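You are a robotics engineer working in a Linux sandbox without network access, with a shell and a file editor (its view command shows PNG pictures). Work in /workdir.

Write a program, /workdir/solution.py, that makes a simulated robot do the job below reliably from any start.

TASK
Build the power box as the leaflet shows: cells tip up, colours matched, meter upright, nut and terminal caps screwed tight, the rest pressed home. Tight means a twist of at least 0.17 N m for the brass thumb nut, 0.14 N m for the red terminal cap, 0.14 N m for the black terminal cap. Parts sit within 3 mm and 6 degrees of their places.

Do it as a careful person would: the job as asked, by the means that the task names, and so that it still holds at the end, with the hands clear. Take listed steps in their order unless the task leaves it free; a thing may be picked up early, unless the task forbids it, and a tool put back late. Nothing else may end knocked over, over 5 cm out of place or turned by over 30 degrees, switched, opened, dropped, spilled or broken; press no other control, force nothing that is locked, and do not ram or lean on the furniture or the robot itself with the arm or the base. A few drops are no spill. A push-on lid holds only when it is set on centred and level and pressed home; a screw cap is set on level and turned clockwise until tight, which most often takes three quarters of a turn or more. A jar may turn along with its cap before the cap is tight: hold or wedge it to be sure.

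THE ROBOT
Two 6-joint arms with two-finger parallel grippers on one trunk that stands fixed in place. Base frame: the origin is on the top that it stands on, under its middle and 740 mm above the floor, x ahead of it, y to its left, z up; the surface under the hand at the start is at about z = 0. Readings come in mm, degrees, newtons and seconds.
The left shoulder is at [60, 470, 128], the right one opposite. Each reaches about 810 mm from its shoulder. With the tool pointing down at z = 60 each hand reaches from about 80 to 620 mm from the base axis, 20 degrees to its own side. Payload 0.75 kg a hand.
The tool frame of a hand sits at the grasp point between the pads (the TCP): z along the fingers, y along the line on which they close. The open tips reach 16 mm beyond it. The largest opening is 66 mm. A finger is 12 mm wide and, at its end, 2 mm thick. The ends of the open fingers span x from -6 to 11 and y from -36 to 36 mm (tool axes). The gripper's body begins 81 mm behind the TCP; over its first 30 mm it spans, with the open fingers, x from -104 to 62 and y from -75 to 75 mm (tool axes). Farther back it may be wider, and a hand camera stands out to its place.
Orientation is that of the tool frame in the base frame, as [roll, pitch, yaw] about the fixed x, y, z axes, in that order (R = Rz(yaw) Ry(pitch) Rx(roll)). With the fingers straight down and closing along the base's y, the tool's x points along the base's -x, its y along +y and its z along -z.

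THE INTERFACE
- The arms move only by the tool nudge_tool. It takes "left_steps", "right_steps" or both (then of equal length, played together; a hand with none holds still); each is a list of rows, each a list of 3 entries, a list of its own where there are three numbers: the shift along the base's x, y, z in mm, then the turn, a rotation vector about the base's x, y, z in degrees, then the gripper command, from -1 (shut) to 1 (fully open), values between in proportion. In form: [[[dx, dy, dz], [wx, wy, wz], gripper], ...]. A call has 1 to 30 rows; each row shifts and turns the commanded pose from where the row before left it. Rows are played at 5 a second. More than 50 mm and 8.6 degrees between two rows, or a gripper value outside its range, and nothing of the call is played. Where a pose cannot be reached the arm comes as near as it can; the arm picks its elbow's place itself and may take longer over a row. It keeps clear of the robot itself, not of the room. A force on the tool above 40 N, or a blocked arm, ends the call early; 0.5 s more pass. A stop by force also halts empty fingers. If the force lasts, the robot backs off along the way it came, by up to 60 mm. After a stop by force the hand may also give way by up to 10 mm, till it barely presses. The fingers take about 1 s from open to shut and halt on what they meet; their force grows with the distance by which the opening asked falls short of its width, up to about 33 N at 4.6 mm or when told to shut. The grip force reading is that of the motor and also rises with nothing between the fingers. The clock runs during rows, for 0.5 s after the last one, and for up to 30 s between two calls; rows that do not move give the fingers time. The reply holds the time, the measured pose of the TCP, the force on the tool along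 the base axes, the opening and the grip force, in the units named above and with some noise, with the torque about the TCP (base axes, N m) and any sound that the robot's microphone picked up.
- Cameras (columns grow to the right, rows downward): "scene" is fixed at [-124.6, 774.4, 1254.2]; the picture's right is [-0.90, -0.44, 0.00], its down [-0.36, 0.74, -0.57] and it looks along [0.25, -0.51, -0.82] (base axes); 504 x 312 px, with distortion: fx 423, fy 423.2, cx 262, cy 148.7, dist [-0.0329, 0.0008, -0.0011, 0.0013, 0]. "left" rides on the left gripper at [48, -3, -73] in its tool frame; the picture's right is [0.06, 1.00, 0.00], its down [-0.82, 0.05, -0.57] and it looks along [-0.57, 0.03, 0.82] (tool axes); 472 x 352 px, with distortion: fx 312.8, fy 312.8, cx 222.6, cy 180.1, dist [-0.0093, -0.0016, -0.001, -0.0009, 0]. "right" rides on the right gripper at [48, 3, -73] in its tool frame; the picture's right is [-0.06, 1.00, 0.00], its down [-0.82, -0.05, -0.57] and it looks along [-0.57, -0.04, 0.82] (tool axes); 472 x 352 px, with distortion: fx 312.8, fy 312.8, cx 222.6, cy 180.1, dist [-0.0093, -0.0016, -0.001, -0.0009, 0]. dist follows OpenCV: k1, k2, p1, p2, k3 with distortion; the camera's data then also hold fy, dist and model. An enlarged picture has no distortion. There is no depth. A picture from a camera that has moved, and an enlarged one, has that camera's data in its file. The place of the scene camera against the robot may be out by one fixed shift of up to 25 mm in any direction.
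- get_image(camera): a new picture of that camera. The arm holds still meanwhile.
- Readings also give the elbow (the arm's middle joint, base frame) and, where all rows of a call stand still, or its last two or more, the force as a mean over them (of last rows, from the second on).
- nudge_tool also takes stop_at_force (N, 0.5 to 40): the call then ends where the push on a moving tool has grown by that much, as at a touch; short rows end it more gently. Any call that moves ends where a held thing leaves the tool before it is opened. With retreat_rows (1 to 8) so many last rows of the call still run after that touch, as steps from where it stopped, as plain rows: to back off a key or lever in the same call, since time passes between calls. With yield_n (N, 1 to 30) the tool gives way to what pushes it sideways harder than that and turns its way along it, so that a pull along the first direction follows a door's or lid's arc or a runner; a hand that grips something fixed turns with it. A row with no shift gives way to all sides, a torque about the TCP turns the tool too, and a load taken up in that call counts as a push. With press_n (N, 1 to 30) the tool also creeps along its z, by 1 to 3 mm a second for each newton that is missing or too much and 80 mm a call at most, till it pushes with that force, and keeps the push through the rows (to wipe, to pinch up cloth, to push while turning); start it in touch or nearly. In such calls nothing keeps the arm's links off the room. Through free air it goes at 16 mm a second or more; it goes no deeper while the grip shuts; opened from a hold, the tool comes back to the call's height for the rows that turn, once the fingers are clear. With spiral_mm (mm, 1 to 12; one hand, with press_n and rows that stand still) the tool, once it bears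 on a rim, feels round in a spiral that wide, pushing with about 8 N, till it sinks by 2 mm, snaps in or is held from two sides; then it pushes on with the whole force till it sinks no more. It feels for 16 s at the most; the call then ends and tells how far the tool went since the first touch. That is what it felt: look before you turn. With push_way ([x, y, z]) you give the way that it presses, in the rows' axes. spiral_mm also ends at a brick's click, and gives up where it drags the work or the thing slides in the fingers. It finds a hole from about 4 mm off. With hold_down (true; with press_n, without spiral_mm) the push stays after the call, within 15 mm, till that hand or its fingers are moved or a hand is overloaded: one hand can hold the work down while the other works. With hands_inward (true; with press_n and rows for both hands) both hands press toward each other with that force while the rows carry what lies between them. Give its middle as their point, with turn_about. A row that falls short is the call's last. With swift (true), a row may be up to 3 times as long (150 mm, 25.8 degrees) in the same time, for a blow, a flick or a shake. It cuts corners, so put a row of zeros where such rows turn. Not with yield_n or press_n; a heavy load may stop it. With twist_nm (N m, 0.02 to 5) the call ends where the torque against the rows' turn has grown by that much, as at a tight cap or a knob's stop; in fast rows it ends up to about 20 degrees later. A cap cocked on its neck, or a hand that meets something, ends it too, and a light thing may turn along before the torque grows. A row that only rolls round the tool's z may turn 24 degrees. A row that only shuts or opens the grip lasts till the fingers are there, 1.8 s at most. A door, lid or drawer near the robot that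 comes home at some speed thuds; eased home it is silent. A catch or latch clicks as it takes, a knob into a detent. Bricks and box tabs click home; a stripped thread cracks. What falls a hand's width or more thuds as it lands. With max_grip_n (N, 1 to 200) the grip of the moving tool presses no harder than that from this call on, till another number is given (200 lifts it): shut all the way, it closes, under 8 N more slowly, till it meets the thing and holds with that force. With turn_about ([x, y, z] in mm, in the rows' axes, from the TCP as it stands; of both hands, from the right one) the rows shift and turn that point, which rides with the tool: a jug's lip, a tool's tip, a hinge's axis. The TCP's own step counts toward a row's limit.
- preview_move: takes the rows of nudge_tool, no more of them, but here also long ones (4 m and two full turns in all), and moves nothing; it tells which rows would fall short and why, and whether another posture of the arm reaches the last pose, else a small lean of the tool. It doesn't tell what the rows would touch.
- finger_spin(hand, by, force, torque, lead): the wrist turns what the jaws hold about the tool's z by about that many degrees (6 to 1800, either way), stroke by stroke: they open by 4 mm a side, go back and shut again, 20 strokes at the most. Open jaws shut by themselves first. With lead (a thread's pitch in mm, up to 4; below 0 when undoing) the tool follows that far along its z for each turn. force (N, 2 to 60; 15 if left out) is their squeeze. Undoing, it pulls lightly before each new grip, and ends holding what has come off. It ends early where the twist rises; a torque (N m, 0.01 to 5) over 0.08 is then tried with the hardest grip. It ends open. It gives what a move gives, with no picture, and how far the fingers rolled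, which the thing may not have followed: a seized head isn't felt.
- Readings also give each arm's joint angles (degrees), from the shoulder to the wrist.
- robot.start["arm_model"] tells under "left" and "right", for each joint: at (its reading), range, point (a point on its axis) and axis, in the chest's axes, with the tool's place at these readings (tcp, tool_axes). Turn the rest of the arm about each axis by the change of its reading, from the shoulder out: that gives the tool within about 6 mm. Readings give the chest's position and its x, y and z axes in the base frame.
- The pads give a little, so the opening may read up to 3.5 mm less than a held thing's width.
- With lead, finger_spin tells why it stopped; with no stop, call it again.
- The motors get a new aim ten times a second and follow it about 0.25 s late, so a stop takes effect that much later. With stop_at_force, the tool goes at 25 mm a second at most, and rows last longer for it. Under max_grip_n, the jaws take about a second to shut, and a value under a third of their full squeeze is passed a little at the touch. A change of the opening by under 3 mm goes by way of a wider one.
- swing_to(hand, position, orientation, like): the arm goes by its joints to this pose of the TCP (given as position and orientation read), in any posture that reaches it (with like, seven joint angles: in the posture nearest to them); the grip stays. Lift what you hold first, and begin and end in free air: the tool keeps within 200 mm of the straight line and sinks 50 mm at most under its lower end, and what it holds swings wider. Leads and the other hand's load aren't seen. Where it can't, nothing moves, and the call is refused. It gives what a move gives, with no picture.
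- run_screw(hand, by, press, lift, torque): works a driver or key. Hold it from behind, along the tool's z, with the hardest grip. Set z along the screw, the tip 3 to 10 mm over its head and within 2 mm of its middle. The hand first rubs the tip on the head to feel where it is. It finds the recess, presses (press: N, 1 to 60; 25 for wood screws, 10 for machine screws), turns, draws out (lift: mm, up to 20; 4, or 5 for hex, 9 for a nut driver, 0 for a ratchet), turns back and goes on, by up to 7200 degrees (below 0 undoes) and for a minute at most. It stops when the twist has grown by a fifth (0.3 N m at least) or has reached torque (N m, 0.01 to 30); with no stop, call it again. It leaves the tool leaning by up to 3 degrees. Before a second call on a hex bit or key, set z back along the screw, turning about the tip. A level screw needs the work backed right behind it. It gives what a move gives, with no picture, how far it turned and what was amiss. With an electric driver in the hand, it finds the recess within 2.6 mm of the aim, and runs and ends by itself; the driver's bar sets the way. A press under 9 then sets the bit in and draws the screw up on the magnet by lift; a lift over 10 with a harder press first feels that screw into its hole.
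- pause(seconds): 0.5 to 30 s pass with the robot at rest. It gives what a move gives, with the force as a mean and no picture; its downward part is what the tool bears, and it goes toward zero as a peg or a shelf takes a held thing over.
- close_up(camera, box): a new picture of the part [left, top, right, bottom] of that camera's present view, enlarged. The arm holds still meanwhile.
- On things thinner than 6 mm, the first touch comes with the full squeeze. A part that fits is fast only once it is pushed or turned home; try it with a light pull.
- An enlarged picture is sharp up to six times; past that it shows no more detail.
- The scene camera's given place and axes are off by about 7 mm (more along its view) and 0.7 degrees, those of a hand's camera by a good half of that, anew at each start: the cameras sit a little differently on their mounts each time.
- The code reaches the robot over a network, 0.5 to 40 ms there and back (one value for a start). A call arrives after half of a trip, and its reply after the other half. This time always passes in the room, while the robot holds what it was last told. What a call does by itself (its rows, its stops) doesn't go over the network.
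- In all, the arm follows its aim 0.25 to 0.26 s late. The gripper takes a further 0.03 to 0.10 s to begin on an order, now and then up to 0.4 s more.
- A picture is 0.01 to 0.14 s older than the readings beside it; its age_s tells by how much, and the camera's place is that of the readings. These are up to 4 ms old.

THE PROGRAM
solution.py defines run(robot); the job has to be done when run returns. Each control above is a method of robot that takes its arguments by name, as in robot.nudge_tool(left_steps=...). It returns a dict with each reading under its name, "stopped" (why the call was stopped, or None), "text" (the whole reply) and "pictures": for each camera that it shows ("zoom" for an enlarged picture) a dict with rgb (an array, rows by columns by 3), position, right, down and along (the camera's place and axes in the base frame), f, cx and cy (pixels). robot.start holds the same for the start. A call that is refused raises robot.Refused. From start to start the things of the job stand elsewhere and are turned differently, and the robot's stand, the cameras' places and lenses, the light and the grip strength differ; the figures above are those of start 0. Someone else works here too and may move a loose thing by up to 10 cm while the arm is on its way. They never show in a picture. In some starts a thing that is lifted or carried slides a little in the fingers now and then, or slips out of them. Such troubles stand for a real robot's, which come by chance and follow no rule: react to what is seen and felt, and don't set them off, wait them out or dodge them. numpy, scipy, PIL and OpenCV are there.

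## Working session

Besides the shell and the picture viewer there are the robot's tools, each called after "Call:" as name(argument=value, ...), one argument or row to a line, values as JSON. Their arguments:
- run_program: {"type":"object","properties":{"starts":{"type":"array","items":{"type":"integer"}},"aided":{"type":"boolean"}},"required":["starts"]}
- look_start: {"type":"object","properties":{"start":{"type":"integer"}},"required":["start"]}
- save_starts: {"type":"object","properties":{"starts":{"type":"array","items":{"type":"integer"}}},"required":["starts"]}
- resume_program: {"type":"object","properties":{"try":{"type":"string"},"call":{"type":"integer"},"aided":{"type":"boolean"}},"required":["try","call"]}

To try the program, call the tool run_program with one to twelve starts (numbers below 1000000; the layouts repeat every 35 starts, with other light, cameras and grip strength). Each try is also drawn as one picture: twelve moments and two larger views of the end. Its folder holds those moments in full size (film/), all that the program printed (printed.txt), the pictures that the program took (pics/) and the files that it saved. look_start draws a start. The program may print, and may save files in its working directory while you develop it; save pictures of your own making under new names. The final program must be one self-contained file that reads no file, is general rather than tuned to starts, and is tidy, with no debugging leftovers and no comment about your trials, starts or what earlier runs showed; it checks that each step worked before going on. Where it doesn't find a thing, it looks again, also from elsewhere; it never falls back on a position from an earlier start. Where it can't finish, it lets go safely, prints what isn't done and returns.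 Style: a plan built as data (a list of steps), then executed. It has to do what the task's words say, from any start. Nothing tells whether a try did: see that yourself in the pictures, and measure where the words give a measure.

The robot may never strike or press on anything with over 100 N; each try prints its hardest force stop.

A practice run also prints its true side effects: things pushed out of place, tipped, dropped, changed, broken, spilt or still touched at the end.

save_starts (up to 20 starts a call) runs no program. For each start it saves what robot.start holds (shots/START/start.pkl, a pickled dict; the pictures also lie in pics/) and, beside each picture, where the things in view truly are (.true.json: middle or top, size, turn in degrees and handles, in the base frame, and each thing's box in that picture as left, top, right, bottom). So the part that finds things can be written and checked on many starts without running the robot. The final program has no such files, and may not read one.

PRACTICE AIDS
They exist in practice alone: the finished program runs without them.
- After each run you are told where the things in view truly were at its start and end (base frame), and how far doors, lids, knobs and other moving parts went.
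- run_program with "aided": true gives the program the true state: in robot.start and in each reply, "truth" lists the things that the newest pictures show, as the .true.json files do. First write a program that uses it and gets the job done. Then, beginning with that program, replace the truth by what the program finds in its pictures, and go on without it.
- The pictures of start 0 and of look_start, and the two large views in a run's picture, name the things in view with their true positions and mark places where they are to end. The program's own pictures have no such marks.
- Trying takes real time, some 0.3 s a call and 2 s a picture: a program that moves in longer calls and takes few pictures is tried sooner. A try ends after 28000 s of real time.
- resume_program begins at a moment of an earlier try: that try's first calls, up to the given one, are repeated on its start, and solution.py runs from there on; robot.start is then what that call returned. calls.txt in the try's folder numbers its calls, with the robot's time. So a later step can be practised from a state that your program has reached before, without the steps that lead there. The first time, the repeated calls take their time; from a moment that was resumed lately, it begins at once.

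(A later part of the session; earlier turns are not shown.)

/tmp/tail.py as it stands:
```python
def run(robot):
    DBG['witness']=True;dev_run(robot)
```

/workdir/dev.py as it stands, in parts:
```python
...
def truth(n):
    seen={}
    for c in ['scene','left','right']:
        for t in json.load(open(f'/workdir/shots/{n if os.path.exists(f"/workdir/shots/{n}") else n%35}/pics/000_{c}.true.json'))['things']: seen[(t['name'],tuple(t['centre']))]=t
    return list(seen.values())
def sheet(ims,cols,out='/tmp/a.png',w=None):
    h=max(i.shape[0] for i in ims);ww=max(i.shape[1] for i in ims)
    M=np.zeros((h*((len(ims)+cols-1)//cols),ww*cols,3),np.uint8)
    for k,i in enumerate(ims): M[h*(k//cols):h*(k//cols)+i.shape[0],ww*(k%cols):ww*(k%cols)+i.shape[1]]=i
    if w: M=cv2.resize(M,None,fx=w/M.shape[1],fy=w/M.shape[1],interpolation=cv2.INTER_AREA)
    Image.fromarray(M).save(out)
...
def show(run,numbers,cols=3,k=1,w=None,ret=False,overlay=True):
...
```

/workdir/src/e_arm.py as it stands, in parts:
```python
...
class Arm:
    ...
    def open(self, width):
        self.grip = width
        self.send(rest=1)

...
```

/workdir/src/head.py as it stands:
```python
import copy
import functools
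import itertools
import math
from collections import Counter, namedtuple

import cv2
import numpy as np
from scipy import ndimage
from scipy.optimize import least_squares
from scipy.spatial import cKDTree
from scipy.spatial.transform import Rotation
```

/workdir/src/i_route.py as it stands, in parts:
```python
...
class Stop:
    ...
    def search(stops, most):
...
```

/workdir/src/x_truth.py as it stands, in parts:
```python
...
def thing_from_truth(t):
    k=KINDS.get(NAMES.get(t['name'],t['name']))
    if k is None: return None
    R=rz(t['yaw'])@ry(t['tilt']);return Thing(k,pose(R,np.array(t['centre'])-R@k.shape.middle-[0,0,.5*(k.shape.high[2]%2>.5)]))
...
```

View /tmp/a.png

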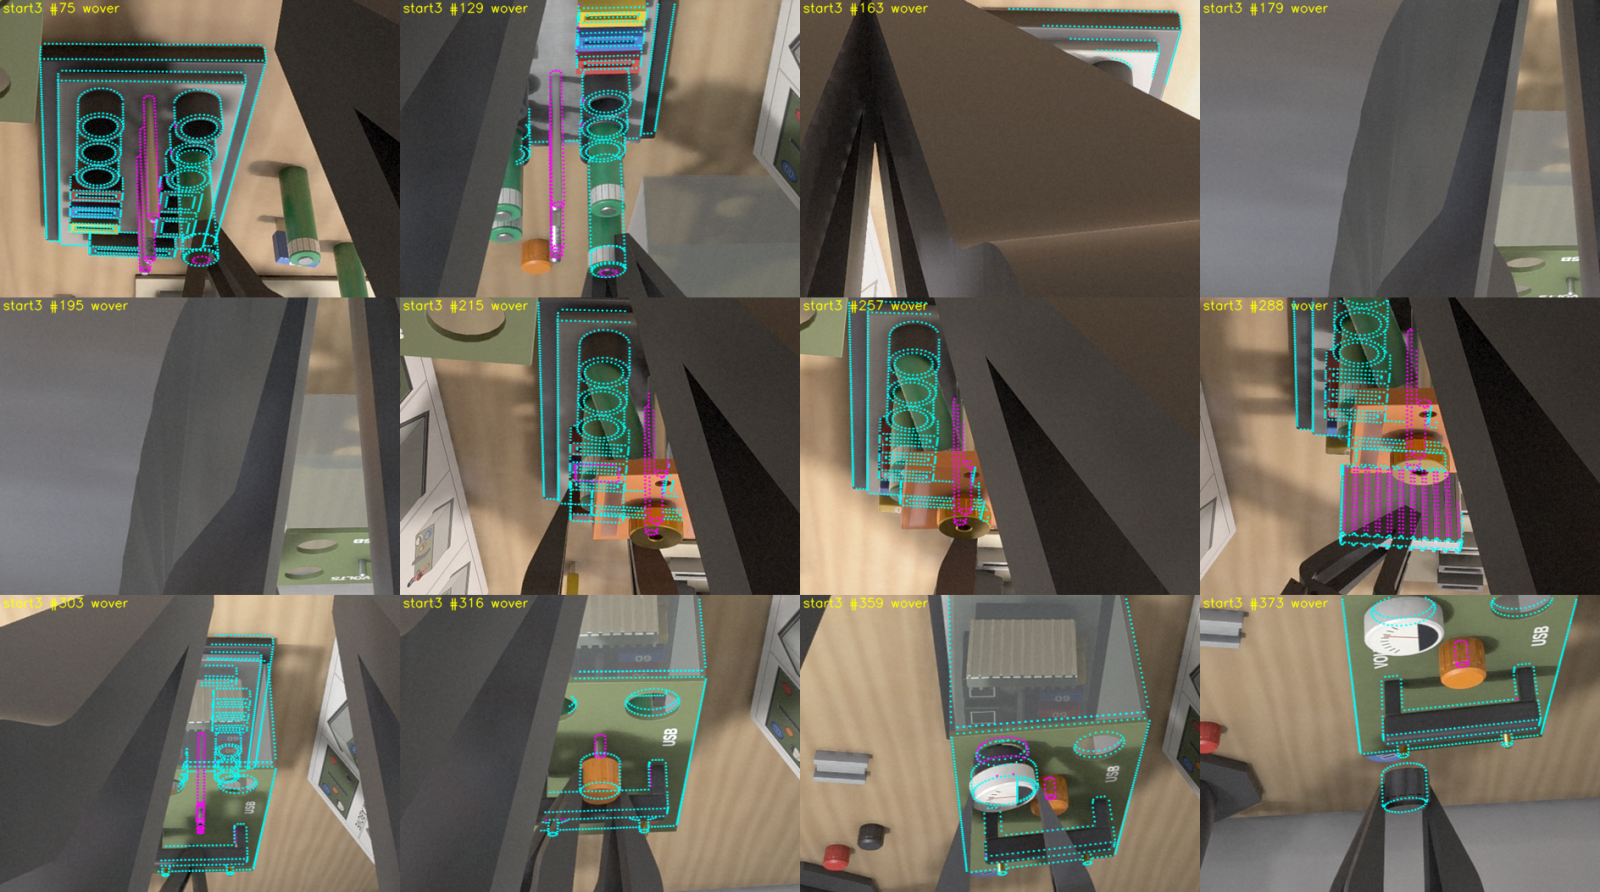

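```bash
cd /workdir; cat > /tmp/g.py <<'E'
from dev import *
print({(t['name'],tuple(t['size'])) for s in range(35) for t in truth(s) if t['tilt']==0 and thing_from_truth(t)})
ims=[]
for run,pat in(('021_start3','INSPECT cell'),('021_start1','INSPECT cell'),('021_start3','INSPECT \w+ fuse'),('021_start1','INSPECT (nut|knob)')):
    N=[int(re.search(r'view (\d+)',l)[1]) for l in open(f'runs/{run}/log.txt') if re.search(pat,l)]
    ims+=show(run,N[:5:2] if 'cell' in pat else N[:3],ret=True)
sheet(ims,4,w=1800)
E
./py /tmp/g.py; W=150 ./lg 021_start3 '= 8 red' '= 9 blue'
```

```text
{('power box base', (210.0, 122.0, 106.0)), ('finned charger', (16.0, 66.0, 55.0)), ('battery cell', (18.0, 18.0, 65.0)), ('relay', (25.0, 25.0, 36.0)), ('brass thumb nut', (25.0, 25.0, 15.0)), ('power box hood', (200.0, 110.0, 136.0)), ('red fuse', (9.0, 29.0, 33.0)), ('yellow fuse', (9.0, 29.0, 33.0)), ('volt meter', (36.0, 36.0, 26.0)), ('contact plate', (80.0, 60.0, 8.0)), ('charging outlet', (36.0, 36.0, 26.0)), ('blue fuse', (9.0, 29.0, 33.0)), ('switch knob', (22.0, 22.0, 18.0))}
 503 492.9 ===== 8 red fuse
 503 492.9 route red fuse 39 [('left', '[286.4 397.3 33.5 | 179.2 -8.4 113.5]', '[373.2 15.6 55.3 | -179.7 -9.4 -92.6]')]
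 503 492.9 travel right [ -0. -12. 95. 15. 90. -90.] level 0 slack 12.0
 504 495.9 > r{11} [ 375.89 -410.63 285.23] F [10.4 -0.2 6. ] M [-0.1, 0.34, 0.07] w 32.3 0.1 
 504 495.9 travel left [-23.3 -10.69 133.88 6.48 61.35 41.33] level 0 slack 9.6
 505 498.0 > l{8} [285.86 396.68 71.62] F [-0.5 1. 2.8] M [-0.1, -0.04, 0.03] w 40.3 0.1 
 506 498.0 locate red fuse view 208 0.79 1.0 known 0.73 best red fuse 0.85 [ 0.09 -0.11 0.2 0.78 1.42 0.33]
 507 498.8 > l{1} [286.93 397.57 63.2 ] F [-6.8 3.2 0.3] M [-0.01, 0.2, 0.05] w 40.3 0.1 
 508 500.1 > l{4} [287.93 396.98 35.45] F [ 0.7 -0.1 5.4] M [0.09, 0.33, 0.06] w 40.3 0.1 
 510 500.8 between view 209 0.69 1.0 [-0.04 0.06 0.7 -0.57 -0.5 -0.1 ]
 511 501.8 > l{1} [287.13 397.07 33.16] F [-2.7 0.5 5.1] M [0.16, 0.11, -0.06] w 28.1 21.1 
 511 501.8 gripped 28.1 of 29
 511 501.8 travel left [ -53.36 34.92 53.94 -6.56 81.38 -138.92] level 70 slack 11.78
 512 507.0 > l{23} [371.56 16.76 152.97] F [-11.4 15.9 -5.7] M [-0.22, -0.28, 0.0] w 28.1 20.8 
 513 507.0 sight view 210 0.68 408 [-0.44 -1.11 0.9 0.06 -0.07 0.07] [345.7 7.6 1.2 | -0.3 0.3 87.5]
 513 507.0 travel left [ -53.52 35.27 58.91 -6.52 76.07 -138.62] level 0 slack 6.04
 514 508.1 > l{3} [373.42 15.02 121.32] F [ 2.5 -1.1 5.4] M [0.31, 0.2, -0.07] w 28.1 20.9 
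 515 508.1 sight view 211 0.63 363 [ 0.17 0.17 0.12 0.07 -0.07 0.03] [345.9 7.7 1.3 | -0.4 0.2 87.6]
 516 508.1 gauge view 212 0.63 105 [ 0.64 -0.14 -1.3 -0.16 -0.43 -0.06] loose 0.62 [ 1.39 0.14 -3.07 -0.46 -1.27 -0.18]
 517 509.0 > l{1} [372.92 15.21 118.03] F [ 8.3 -10.2 3.2] M [0.22, 0.28, -0.04] w 28.1 21.1 
 518 510.5 > l{5} [372.53 16.22 78.15] F [ 0.1 -1.4 4.4] M [0.32, 0.14, -0.01] w 28.1 21.3 
 519 510.5 gauge view 213 0.47 103 [-0.08 -0.32 -0.76 0.23 0.2 0.39] loose 0.52 [-1.05 0.83 4.11 -0.95 4.61 -0.87]
 520 510.5 sight view 214 0.7 444 [ 0.03 0.09 -0.99 0.27 0.31 0.07] [345.8 7.9 0.4 | -0.1 -0.0 87.6]
 525 514.3 over [-1.3 -1.1 22.6 | -1.1 1.4 -0.2]
 526 514.3 TRUTH red fuse [ 0.41 0.3 20. ] yaw 87.0 tilt 2 [41.0, 75.0] carrier [347.0, 5.0, 53.0] 87.0
 527 515.6 > l{4} [371.41 16.49 63.9 ] F [-3.9 6.8 7.6] M [0.29, 0.14, -0.05] w 28.1 20.8 
 528 516.5 > l{2} [371.6 16.49 63.59] F [ 6.1 -9.2 9.8] M [0.09, 0.01, -0.08] w 28.1 20.5 
 528 516.5 SUNK red fuse -0.62 [1.1 0.6 11.6 | -0.3 0.5 -0.2]
 529 517.5 > l{2} [371.69 16.58 63.58] F [ 10. -13.9 10.3] M [0.19, 0.12, -0.09] w 28.1 21.2 
 529 517.5 pushed 3 [1.1 0.6 11.6 | -0.3 0.7 -0.1]
 530 518.2 > l{1} [371.79 16.47 63.67] F [ 10.1 -14.7 4.5] M [0.3, 0.15, -0.06] w 28.1 20.7 
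 531 522.5 > l{10, 'press_n': 8, 'spiral_mm': 4, 'push_way': [0, 0, -1]} [372.53 15.89 54.08] F [-0.7 0.8 1. ] M [-0.12, -0.09, 0.06] w 28.1 20.6 STOP
 531 522.5 spiralled [-0.1 -0.8 2.2 | -1.2 1.7 -0.1]
 532 523.2 > l{1} [372.43 15.89 54.18] F [ 2.4 -4.2 -7.4] M [-0.16, -0.03, 0.03] w 28.1 21.0 
 533 523.2 gauge view 216 0.55 55 [-0.17 0.01 0.07 0. 0.13 -0.12] loose 0.67 [ 4.7 0.59 1.86 0.07 11.35 -0.03]
 534 523.2 sight view 217 0.7 354 [ 0.01 0.18 -0.26 0.12 0.18 0.07] [345.7 8.1 0.2 | 0.1 -0.2 87.7]
 534 523.2 entered [-4.6 0.2 1.4 | -1.6 13.2 -0.5] ['snap']
 535 523.2 TRUTH red fuse [1.4 0.35 0. ] yaw 88.0 tilt 4 [21.0, 55.0] carrier [347.0, 5.0, 53.0] 87.0
 536 524.3 > l{1} [372.44 15.59 54.97] F [ 3.2 -3.5 -6.6] M [-0.08, 0.02, 0.02] w 33.1 0.1 
 537 525.9 > l{5} [373.95 13.68 107.85] F [ 1.8 -2.9 -6.4] M [-0.33, -0.1, 0.03] w 33.1 0.0 
 538 525.9 sight view 219 0.67 431 [ 0.05 -0.08 0.42 -0.03 0.07 -0.08] [345.7 8.0 0.7 | 0.2 -0.1 87.6]
 539 525.9 INSPECT red fuse view 220 0.45 97 [-3.9 2.0 -1.0 | 2.5 9.4 1.3] ['snap']
 540 525.9 TRUTH red fuse [0.41 0.3 0. ] yaw 88.0 tilt 2 [21.0, 55.0] carrier [347.0, 5.0, 53.0] 87.0
 540 525.9 ===== 9 blue fuse/tmp/g.py:4: SyntaxWarning: invalid escape sequence '\w'
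  for run,pat in(('021_start3','INSPECT cell'),('021_start1','INSPECT cell'),('021_start3','INSPECT \w+ fuse'),('021_start1','INSPECT (nut|knob)')):
```

View /tmp/a.png

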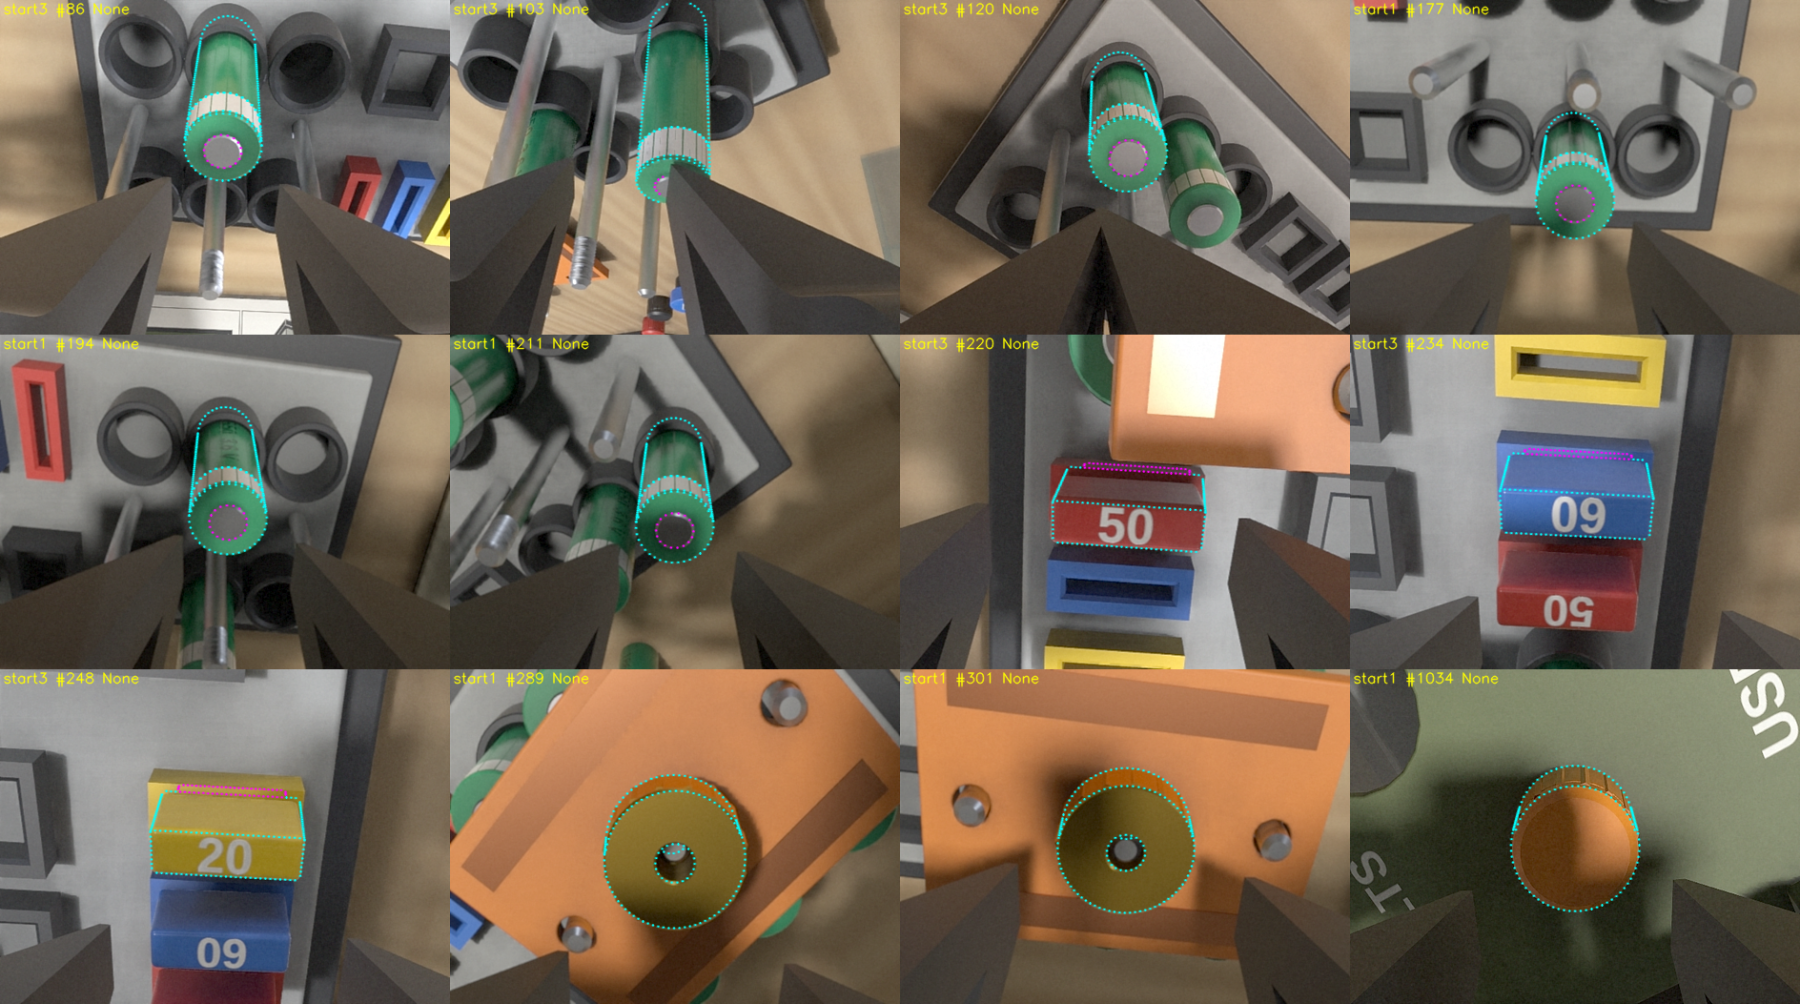

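```bash
cd /workdir && wc -l src/*.py && cat build.sh
```

```text
   137 src/a_geom.py
   130 src/b_shape.py
    56 src/c_jaws.py
    53 src/c_parts.py
   233 src/d_vision.py
   247 src/e_arm.py
    59 src/f_calib.py
    92 src/g_kinds.py
   119 src/h_bench.py
    13 src/head.py
   105 src/i_route.py
   192 src/j_find.py
   209 src/k_scout.py
    37 src/kin0.py
   362 src/l_skills.py
    20 src/m_plan.py
   128 src/old_geom.py
    21 src/x_debug.py
    54 src/x_simple.py
    68 src/x_truth.py
  2335 total
#!/bin/bash
# dev build: build.sh tail.py
cd /workdir; cat src/head.py src/x_debug.py src/[a-m]_*.py src/x_truth.py $1 > solution.py; python3 -m py_compile solution.py
```

```bash
cd /workdir && cat src/a_geom.py src/b_shape.py src/c_parts.py src/c_jaws.py
```

```text
# ---------------------------------------------------------------- geometry (mm, degrees)

EX, EY, EZ = np.eye(3)


def rx(a):
    c, s = math.cos(math.radians(a)), math.sin(math.radians(a))
    return np.array([[1, 0, 0], [0, c, -s], [0, s, c]])


def ry(a):
    c, s = math.cos(math.radians(a)), math.sin(math.radians(a))
    return np.array([[c, 0, s], [0, 1, 0], [-s, 0, c]])


def rz(a):
    c, s = math.cos(math.radians(a)), math.sin(math.radians(a))
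    return np.array([[c, -s, 0], [s, c, 0], [0, 0, 1]])


def rot(vector):
    return cv2.Rodrigues(np.radians(np.asarray(vector, float)))[0]


def rotvec(R):
    return Rotation.from_matrix(R[:3, :3]).as_rotvec(degrees=True)


def pose(R=None, p=(0, 0, 0)):
    T = np.eye(4)
    if R is not None:
        T[:3, :3] = R
    T[:3, 3] = p
    return T


def nudge(change):
    """The pose given by a shift and a rotation vector."""
    return pose(rot(change[3:]), change[:3])


def shift(x=0.0, y=0.0, z=0.0):
    return pose(p=(x, y, z))


def inv(T):
    return pose(T[:3, :3].T, -T[:3, :3].T @ T[:3, 3])


def apply(T, points):
    return np.asarray(points, float) @ T[:3, :3].T + T[:3, 3]


def norm(v):
    return np.sqrt(np.sum(np.square(v), axis=-1))


def unit(v):
    v = np.asarray(v, float)
    return v / (norm(v)[..., None] + 1e-12)


def wrap(a, period=360.0):
    return (a + period / 2) % period - period / 2


def heading(v):
    return math.degrees(math.atan2(v[1], v[0]))


def angle(a, b):
    return math.degrees(math.acos(np.clip(unit(a) @ unit(b), -1, 1)))


def swing(a, b):
    """The smallest rotation that takes direction a to direction b."""
    return rot(unit(np.cross(a, b)) * angle(a, b))


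def about(R, point):
    """The motion that turns everything by R about a point."""
    return pose(R, point - R @ point)


def blend(A, B, t):
    return pose(rot(t * rotvec(B[:3, :3] @ A[:3, :3].T)) @ A[:3, :3], (1 - t) * A[:3, 3] + t * B[:3, 3])


def gap(A, B):
    """Shift and turn that lead from pose A to pose B."""
    return B[:3, 3] - A[:3, 3], rotvec(B[:3, :3] @ A[:3, :3].T)


# ---------------------------------------------------------------- arm kinematics

HANDS = ("left", "right")
SENSE = {"left": np.array([-1, 1, 1, -1, 1, -1]), "right": np.ones(6)}
SHOULDER = {"left": np.array([60.0, 470.0, 127.8]), "right": np.array([60.0, -470.0, 127.8])}
UPPER_ARM, ELBOW_BEND, FOREARM, HAND_LENGTH = 305.7, 11.27, 300.0, 199.4
JOINT_LOW = np.array([-135, -45, 32, -150, 14, -168.0])
JOINT_HIGH = np.array([135, 64, 166, 150, 121, 168.0])
DOWN = ry(180)


def links(hand, q):
    """Elbow, wrist and tool pose at the given joint angles."""
    R = rz(q[0])
    elbow = SHOULDER[hand] + R @ ry(q[1] + ELBOW_BEND)[:, 2] * UPPER_ARM
    R = R @ ry(q[1] + q[2])
    wrist = elbow + R[:, 2] * FOREARM
    R = R @ rz(q[3]) @ ry(q[4]) @ rz(q[5])
    return elbow, wrist, pose(R, wrist + R[:, 2] * HAND_LENGTH)


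def fk(hand, q):
    return links(hand, q)[2]


def ik(hand, T):
    """Joint angles for one tool pose or an array of them; out of reach, the elbow comes out straight."""
    w = T[..., :3, 3] - HAND_LENGTH * T[..., :3, 2] - SHOULDER[hand]
    reach = norm(w)
    inner = np.arccos(np.clip((UPPER_ARM ** 2 + reach ** 2 - FOREARM ** 2) / (2 * UPPER_ARM * reach), -1, 1))
    bend = np.arccos(np.clip((reach ** 2 - UPPER_ARM ** 2 - FOREARM ** 2) / (2 * UPPER_ARM * FOREARM), -1, 1))
    waist, upper = np.arctan2(w[..., 1], w[..., 0]), np.arccos(w[..., 2] / reach) - inner
    c, s, cf, sf = (f(a)[..., None] for a in (waist, upper + bend) for f in (np.cos, np.sin))
    out, y = c * T[..., 0, :3] + s * T[..., 1, :3], c * T[..., 1, :3] - s * T[..., 0, :3]
    x, z = cf * out - sf * T[..., 2, :3], sf * out + cf * T[..., 2, :3]
    wrist = np.arctan2(y[..., 2], x[..., 2]), np.arccos(np.clip(z[..., 2], -1, 1)), np.arctan2(z[..., 1], -z[..., 0])
    return np.degrees(np.stack([waist, upper, bend, *wrist], -1)) + [0, -ELBOW_BEND, ELBOW_BEND, 0, 0, 0]


def leeway(q):
    """Degrees that are left to the nearest end of a joint's working range."""
    return np.minimum(q - JOINT_LOW, JOINT_HIGH - q).min(-1)


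# ---------------------------------------------------------------- shapes made of upright prisms

Prism = namedtuple("Prism", "round x y a b z0 z1 colour bevel holes")


def box(x, y, length, width, z0=0, z1=0, colour=None, bevel=0.0, holes=()):
    return Prism(False, x, y, length / 2, width / 2, z0, z1, colour, bevel, holes)


def disc(x, y, diameter, z0=0, z1=0, colour=None, bevel=0.0, holes=()):
    return Prism(True, x, y, diameter / 2, diameter / 2, z0, z1, colour, bevel, holes)


class Shape:
    """A solid that can be hit by rays, measured against points and asked for its edges."""

    def __init__(self, *prisms):
        self.prisms = prisms
        self.owners = [i for i, p in enumerate(prisms) for _ in p.holes]
        outlines = list(prisms) + [h for p in prisms for h in p.holes]
        self.round = np.array([p.round for p in outlines])
        self.plan = np.array([(p.x, p.y, p.a, p.b) for p in outlines], float)
        self.heights = np.array([(p.z0, p.z1) for p in prisms], float)
        self.colours = np.array([p.colour or (np.nan,) * 3 for p in prisms], float)
        self.low = np.min([(p.x - p.a, p.y - p.b, p.z0) for p in prisms], axis=0)
        self.high = np.max([(p.x + p.a, p.y + p.b, p.z1) for p in prisms], axis=0)
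        self.middle, self.radius = (self.low + self.high) / 2, norm(self.high - self.low) / 2
        self.corners = np.array(list(itertools.product(*zip(self.low, self.high))))
        self.samples = {}

    def cast(self, eye, rays):
        """For each ray the depth of its first hit, the prism hit, and whether on a flat end."""
        rays = np.where(np.abs(rays) < 1e-9, 1e-9, rays).T
        enter = np.empty((len(self.plan), rays.shape[1]))
        leave = np.empty_like(enter)
        x, y, a, b = (self.plan[~self.round] - [eye[0], eye[1], 0, 0]).T[:, :, None]
        tx, ty, wx, wy = x / rays[0], y / rays[1], a / np.abs(rays[0]), b / np.abs(rays[1])
        enter[~self.round], leave[~self.round] = np.maximum(tx - wx, ty - wy), np.minimum(tx + wx, ty + wy)
        x, y, a, b = (self.plan[self.round] - [eye[0], eye[1], 0, 0]).T[:, :, None]
        flat = rays[0] ** 2 + rays[1] ** 2
        t = (x * rays[0] + y * rays[1]) / flat
        w = t * t - (x * x + y * y - a * a) / flat
        w = np.where(w > 0, np.sqrt(np.abs(w)), -1.0)
        enter[self.round], leave[self.round] = t - w, t + w
        n = len(self.prisms)
        tz = (self.heights.mean(1) - eye[2])[:, None] / rays[2]
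        wz = np.diff(self.heights) / 2 / np.abs(rays[2])
        near, far = np.maximum(enter[:n], tz - wz), np.minimum(leave[:n], tz + wz)
        for hole, i in enumerate(self.owners, n):
            near[i] = np.where((enter[hole] <= near[i]) & (near[i] < leave[hole]), leave[hole], near[i])
        near[(near > far) | (near < 0)] = np.inf
        hit, each = near.argmin(0), np.arange(rays.shape[1])
        return near[hit, each], hit, near[hit, each] == (tz - wz)[hit, each]

    def distance(self, points):
        """Distance of each point from the solid, holes ignored; below 0 inside."""
        n = len(self.prisms)
        x, y, a, b = self.plan[:n].T[:, :, None]
        dx, dy = np.abs(points[:, 0] - x), np.abs(points[:, 1] - y)
        square = np.hypot(np.maximum(dx - a, 0), np.maximum(dy - b, 0)) + np.minimum(np.maximum(dx - a, dy - b), 0)
        side = np.where(self.round[:n, None], np.hypot(dx, dy) - a, square)
        up = np.abs(points[:, 2] - self.heights.mean(1)[:, None]) - np.diff(self.heights) / 2
        return (np.hypot(np.maximum(side, 0), np.maximum(up, 0)) + np.minimum(np.maximum(side, up), 0)).min(0)

    def cloud(self):
        """Points on the tops and walls, close enough together to keep a finger out."""
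        points = []
        for p in (p for p in self.prisms if p.z1 - p.z0 > 0.5):
            step = 5.0 if max(p.a, p.b) < 45 else 9.0
            xs, ys = (np.linspace(-half, half, int(2 * half / step) + 2) for half in (p.a, p.b))
            top = np.array(list(itertools.product(xs, ys)))
            rim = top[(np.abs(top) > [p.a - 0.01, p.b - 0.01]).any(1)]
            if p.round:
                rim = np.array([rz(a)[:2, 0] for a in np.linspace(0, 360, int(p.a) + 5, endpoint=False)]) * p.a
                top = np.vstack([rim, top[norm(top) < p.a - 2]])
            layers = [(top, p.z1)] + [(rim, z) for z in np.arange(p.z1 - 2 * step, p.z0 - 0.1, -2 * step)]
            points += [np.column_stack([flat + [p.x, p.y], np.full(len(flat), z)]) for flat, z in layers]
        return np.concatenate(points)

    def creases(self, spacing):
        """Points on all rims and corners: place, direction, the two face normals and the bevel."""
        if spacing not in self.samples:
            rows = []

            def line(start, way, length, n1, n2, bevel):
                count = max(2, int(length / spacing + 0.37))
                rows.extend([*(start + way * length * (i + 1) / (count + 1)), *way, *n1, *n2, bevel]
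                            for i in range(count))

            for p in self.prisms:
                ends = [(p.z1, EZ)] + ([(p.z0, -EZ)] if p.z1 - p.z0 > 1.5 else [])
                for o, out in [(p, 1)] + [(h, -1) for h in p.holes]:
                    c = np.array([o.x, o.y, 0.0])
                    if o.round:
                        count = max(10, int(2 * math.pi * o.a / spacing + 0.37))
                        for (z, up), i in itertools.product(ends, range(count)):
                            n, t, _ = rz(360 * i / count).T
                            rows.append([*(c + n * o.a + EZ * z), *t, *(n * out), *up, o.bevel])
                        continue
                    for n, t, a, b in ((EX, EY, o.a, o.b), (EY, -EX, o.b, o.a), (-EX, -EY, o.a, o.b), (-EY, EX, o.b, o.a)):
                        for z, up in ends:
                            line(c + n * a - t * b + EZ * z, t, 2 * b, n * out, up, o.bevel)
                        if p.z1 - p.z0 > 4:
                            line(c + n * a + t * b + EZ * p.z0, EZ, p.z1 - p.z0, n * out, t * out, o.bevel)
            self.samples[spacing] = np.array(rows)
        return self.samples[spacing]

    def edges(self, eye, spacing):
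        """Edge points as seen from the eye: place just outside, place on the bevel, direction."""
        rows = self.creases(spacing)
        sharp, way, n1, n2, bevel = rows[:, :3], rows[:, 3:6], rows[:, 6:9], rows[:, 9:12], rows[:, 12:]
        front1, front2 = np.sum((eye - sharp) * n1, 1) > 0, np.sum((eye - sharp) * n2, 1) > 0
        out = unit(np.cross(way, eye - sharp))
        out *= np.sign(np.sum(out * (n1 + n2), 1))[:, None]
        out = np.where((front1 & front2)[:, None], unit(n1 + n2), out)
        seen = front1 | front2
        found = [((sharp + 0.02 * (n1 + n2))[seen], (sharp + bevel * (out - n1 - n2))[seen], way[seen])]
        for p in self.prisms:
            away = math.hypot(eye[0] - p.x, eye[1] - p.y)
            if p.round and p.z1 - p.z0 > 3 and away > p.a * 1.05:
                count = max(2, int((p.z1 - p.z0) / spacing + 0.37))
                axis = np.array([p.x, p.y, 0]) + np.linspace(p.z0, p.z1, count + 2)[1:-1, None] * EZ
                for side in (1, -1):
                    turn = heading(eye - axis[0]) + side * math.degrees(math.acos(p.a / away))
                    out = rz(turn)[:, 0]
                    found.append((axis + out * (p.a + 0.02), axis + out * p.a, np.tile(EZ, (count, 1))))
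        return [np.concatenate(column) for column in zip(*found)]


# ---------------------------------------------------------------- the kit (origin of each part: middle of its underside)

WOOD, CARD, WHITE, GREY, BLACK = (165, 132, 92), (175, 165, 130), (220, 215, 200), (150, 147, 140), (38, 37, 35)
RED, BLUE, YELLOW, GREEN, OLIVE = (175, 42, 36), (45, 88, 175), (200, 165, 32), (40, 130, 75), (74, 85, 50)
ORANGE, COPPER, BRASS, SMOKE = (210, 108, 42), (130, 68, 32), (130, 98, 20), (105, 98, 78)

CELL_PLACES = [(x, y) for x in (-51, -77, -25) for y in (27, -27)]
FUSE_PLACES = {"red": (6, RED), "blue": (27, BLUE), "yellow": (48, YELLOW)}

BASE = Shape(
    box(0, 0, 210, 122, 0, 12, BLACK, 1.5), box(0, 0, 192, 102, 12, 20, GREY, 1.5),
    *[disc(x, y, 25.3, 20, 37.5, BLACK, 0, [disc(x, y, 19.2)]) for x, y in CELL_PLACES],
    *[disc(x, 0, 6, 20, top, None, 1) for x, top in ((-81, 97), (-51, 106), (-21, 97))],
    *[box(x, -27, 12, 33, 20, 32, colour, 0, [box(x, -27, 4, 25)]) for x, colour in FUSE_PLACES.values()],
    *[box(x, 26, 25, 25, 20, 32, BLACK, 0, [box(x, 26, 17, 17)]) for x in (11, 44)],
    box(80, 0, 13, 59, 20, 32, BLACK, 0, [box(80, 0, 5, 51)]))
HOOD = Shape(
    box(0, 0, 200, 110, 0, 100, SMOKE, 0, [box(0, 0, 194, 104)]),
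    box(0, 0, 200, 110, 100, 104, OLIVE, 0, [disc(74, y, 29.3) for y in (-28, 28)]),
    disc(36, 0, 6, 104, 116, None, 0.8), disc(-70, -30, 22, 104, 107, RED, 0.3), disc(-70, 30, 22, 104, 107, BLACK, 0.3),
    *[disc(-70, y, 6, 107, 119, BRASS, 1) for y in (-30, 30)],
    box(0, 0, 12, 80, 123, 136, BLACK, 2), *[box(0, y, 10, 10, 104, 123, BLACK, 1) for y in (-35, 35)])
TRAY = Shape(
    box(0, 0, 194, 184, 0, 5, CARD),
    *[disc(x, y, 25.3, 5, 22.5, GREY, 0, [disc(x, y, 20)]) for x in (-23, -73) for y in (-20, 25, 70)],
    *[box(56, y, 33, 12.5, 5, 17, GREY, 0, [box(56, y, 25, 4)]) for y in (-4.5, 32.5, 69.5)],
    box(48.5, -64, 59, 13.5, 5, 17, GREY, 0, [box(48.5, -64, 51, 5)]))
CELL = Shape(disc(0, 0, 18, 0, 54, GREEN), disc(0, 0, 18, 54, 63, WHITE), disc(0, 0, 18, 63, 64, GREEN, 0.8),
             disc(0, 0, 8.6, 64, 65, None))
PLATE = Shape(box(0, 0, 80, 60, 0, 8, ORANGE, 0.3, [disc(x, 0, 7.4) for x in (-30, 0, 30)]),
              *[box(0, y, 68.5, 8.2, 8, 8.1, COPPER) for y in (-22, 22)])
NUT = Shape(disc(0, 0, 25, 5, 15, BRASS, 0.5, [disc(0, 0, 7)]), disc(0, 0, 14, 0, 5, BRASS, 0, [disc(0, 0, 7)]))
WIDER_NUT = Shape(disc(0, 0, 29.6, 5, 16, BRASS, 0, [disc(0, 0, 8.8)]), disc(0, 0, 16, 0, 5, BRASS))
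RELAY = Shape(box(0, 0, 25, 25, 10, 36, BLACK, 1.6), box(0, 0, 16, 16, 0, 10, None, 0.5),
              box(0, 0, 16.8, 16.8, 36, 36.1, WHITE, 0, [box(0, 0, 14.2, 14.2)]))
CHARGER = Shape(box(0, 0, 16, 66, 12, 13.5, GREY), box(0, 0, 10, 64, 13.5, 55, GREY), box(0, 0, 4, 50, 0, 12, GREEN, 0.3),
                *[box(0, 6.27 * i, 16, 1.9, 13.5, 55, GREY) for i in range(-5, 6)])
KNOB = Shape(disc(0, 0, 22, 0, 18, ORANGE, 1.3))
METER = Shape(disc(0, 0, 36, 13.5, 26, WHITE, 1.2), disc(0, 0, 28, 0, 13.5, None, 0.5),
              disc(0, 0, 31.8, 26, 26.1, BLACK, 0, [box(0, 8.5, 40, 30)]))
OUTLET = Shape(disc(0, 0, 36, 13.5, 26, BLUE, 1.2), disc(0, 0, 28, 0, 13.5, None, 0.5),
               *[box(0, y, 14.6, 5.9, 26, 26.1, WHITE) for y in (-4.7, 4.7)],
               *[box(0, y, 12.6, 3.8, 26.1, 26.2, BLACK) for y in (-4.7, 4.7)])


def fuse_shape(colour):
    return Shape(box(0, 0, 9, 29, 12, 33, colour, 1), box(0, 0, 3, 24, 0, 12, None))


def cap_shape(colour):
    return Shape(disc(0, 0, 24.5, 0, 20, colour, 2.5))


# ---------------------------------------------------------------- the gripper, in its tool frame

WIDEST, TIP = 66.0, 16.0


class Jaws:
    """The two fingers at some opening, as their own camera sees them."""

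    middle, radius = np.zeros(3), 50.0

    def __init__(self, opening):
        pad = opening / 2 - 0.1
        self.front, self.back, self.outer = np.array([[8.5, pad, TIP], [-1.5, pad, TIP], [8.5, pad + 1.6, TIP]])
        self.outer_way, self.back_way = np.array([0.189, 0.472, -1]), np.array([-0.363, 0.101, -1])

    def rims(self):
        """Points on the fingers' outline, its direction there and the step of tone across it."""
        points, ways = [], []
        for a, b, count in ((self.outer + 30 * self.outer_way, self.outer, 30), (self.outer, self.front, 2),
                            (self.front, self.back, 14), (self.back, self.back + 45 * self.back_way, 30)):
            line, way = np.linspace(a, b, count + 2)[1:-1], np.tile(unit(b - a), (count, 1))
            points += [line, line * [1, -1, 1]]
            ways += [way, way * [-1, 1, -1]]
        points = np.concatenate(points)
        return points, np.concatenate(ways), np.tile([1.0, 0.2, 0.3], (len(points), 1))

    def hulls(self):
        """The corners of each finger."""
        corners = np.array([(x, y, TIP - depth) for depth in (0, 62)
                            for x, y in itertools.product(*zip((self.outer + depth * self.outer_way)[:2],
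                                                               (self.back + depth * self.back_way)[:2]))])
        return corners, corners * [1, -1, 1]


def gripper_distance(points, opening):
    """Roughly how far points of the tool frame are from the gripper; below 0 inside."""
    def most(*values):
        return functools.reduce(np.maximum, values)

    x, y, back = points[..., 0], np.abs(points[..., 1]), TIP - points[..., 2]
    out = y - opening / 2
    finger = most(-back, back - 90, x - 9 - 0.19 * back, np.minimum(-6 - x, -2 - 0.37 * back - x) * 0.95,
                  np.abs(x) - 25, -out, (out - 2.2 - 0.48 * back) * 0.9, out - 29)
    rail = most(84 - back, back - 130, np.abs(x) - 22, y - 78)
    bracket = most(95 - back, back - 165, -106 - x, x, y - 30)
    camera = most(86 - back, back - 125, -x, x - 64, y - 25)
    wrist = most(97 - back, back - 255, np.abs(x) - 42, y - 48)
    return -most(-finger, -rail, -bracket, -camera, -wrist)


BODY_CORNERS = np.array([(x, y * side, z) for side in (-1, 1) for x, y, z in (
    (-106, 30, -79), (-106, 30, -149), (64, 25, -70), (64, 25, -109), (22, 78, -68), (-22, 78, -68),
    (42, 48, -239), (-42, 48, -239))], float)
TIP_CORNERS = np.array([(-6, 0, TIP), (8.5, 0, TIP)])
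```

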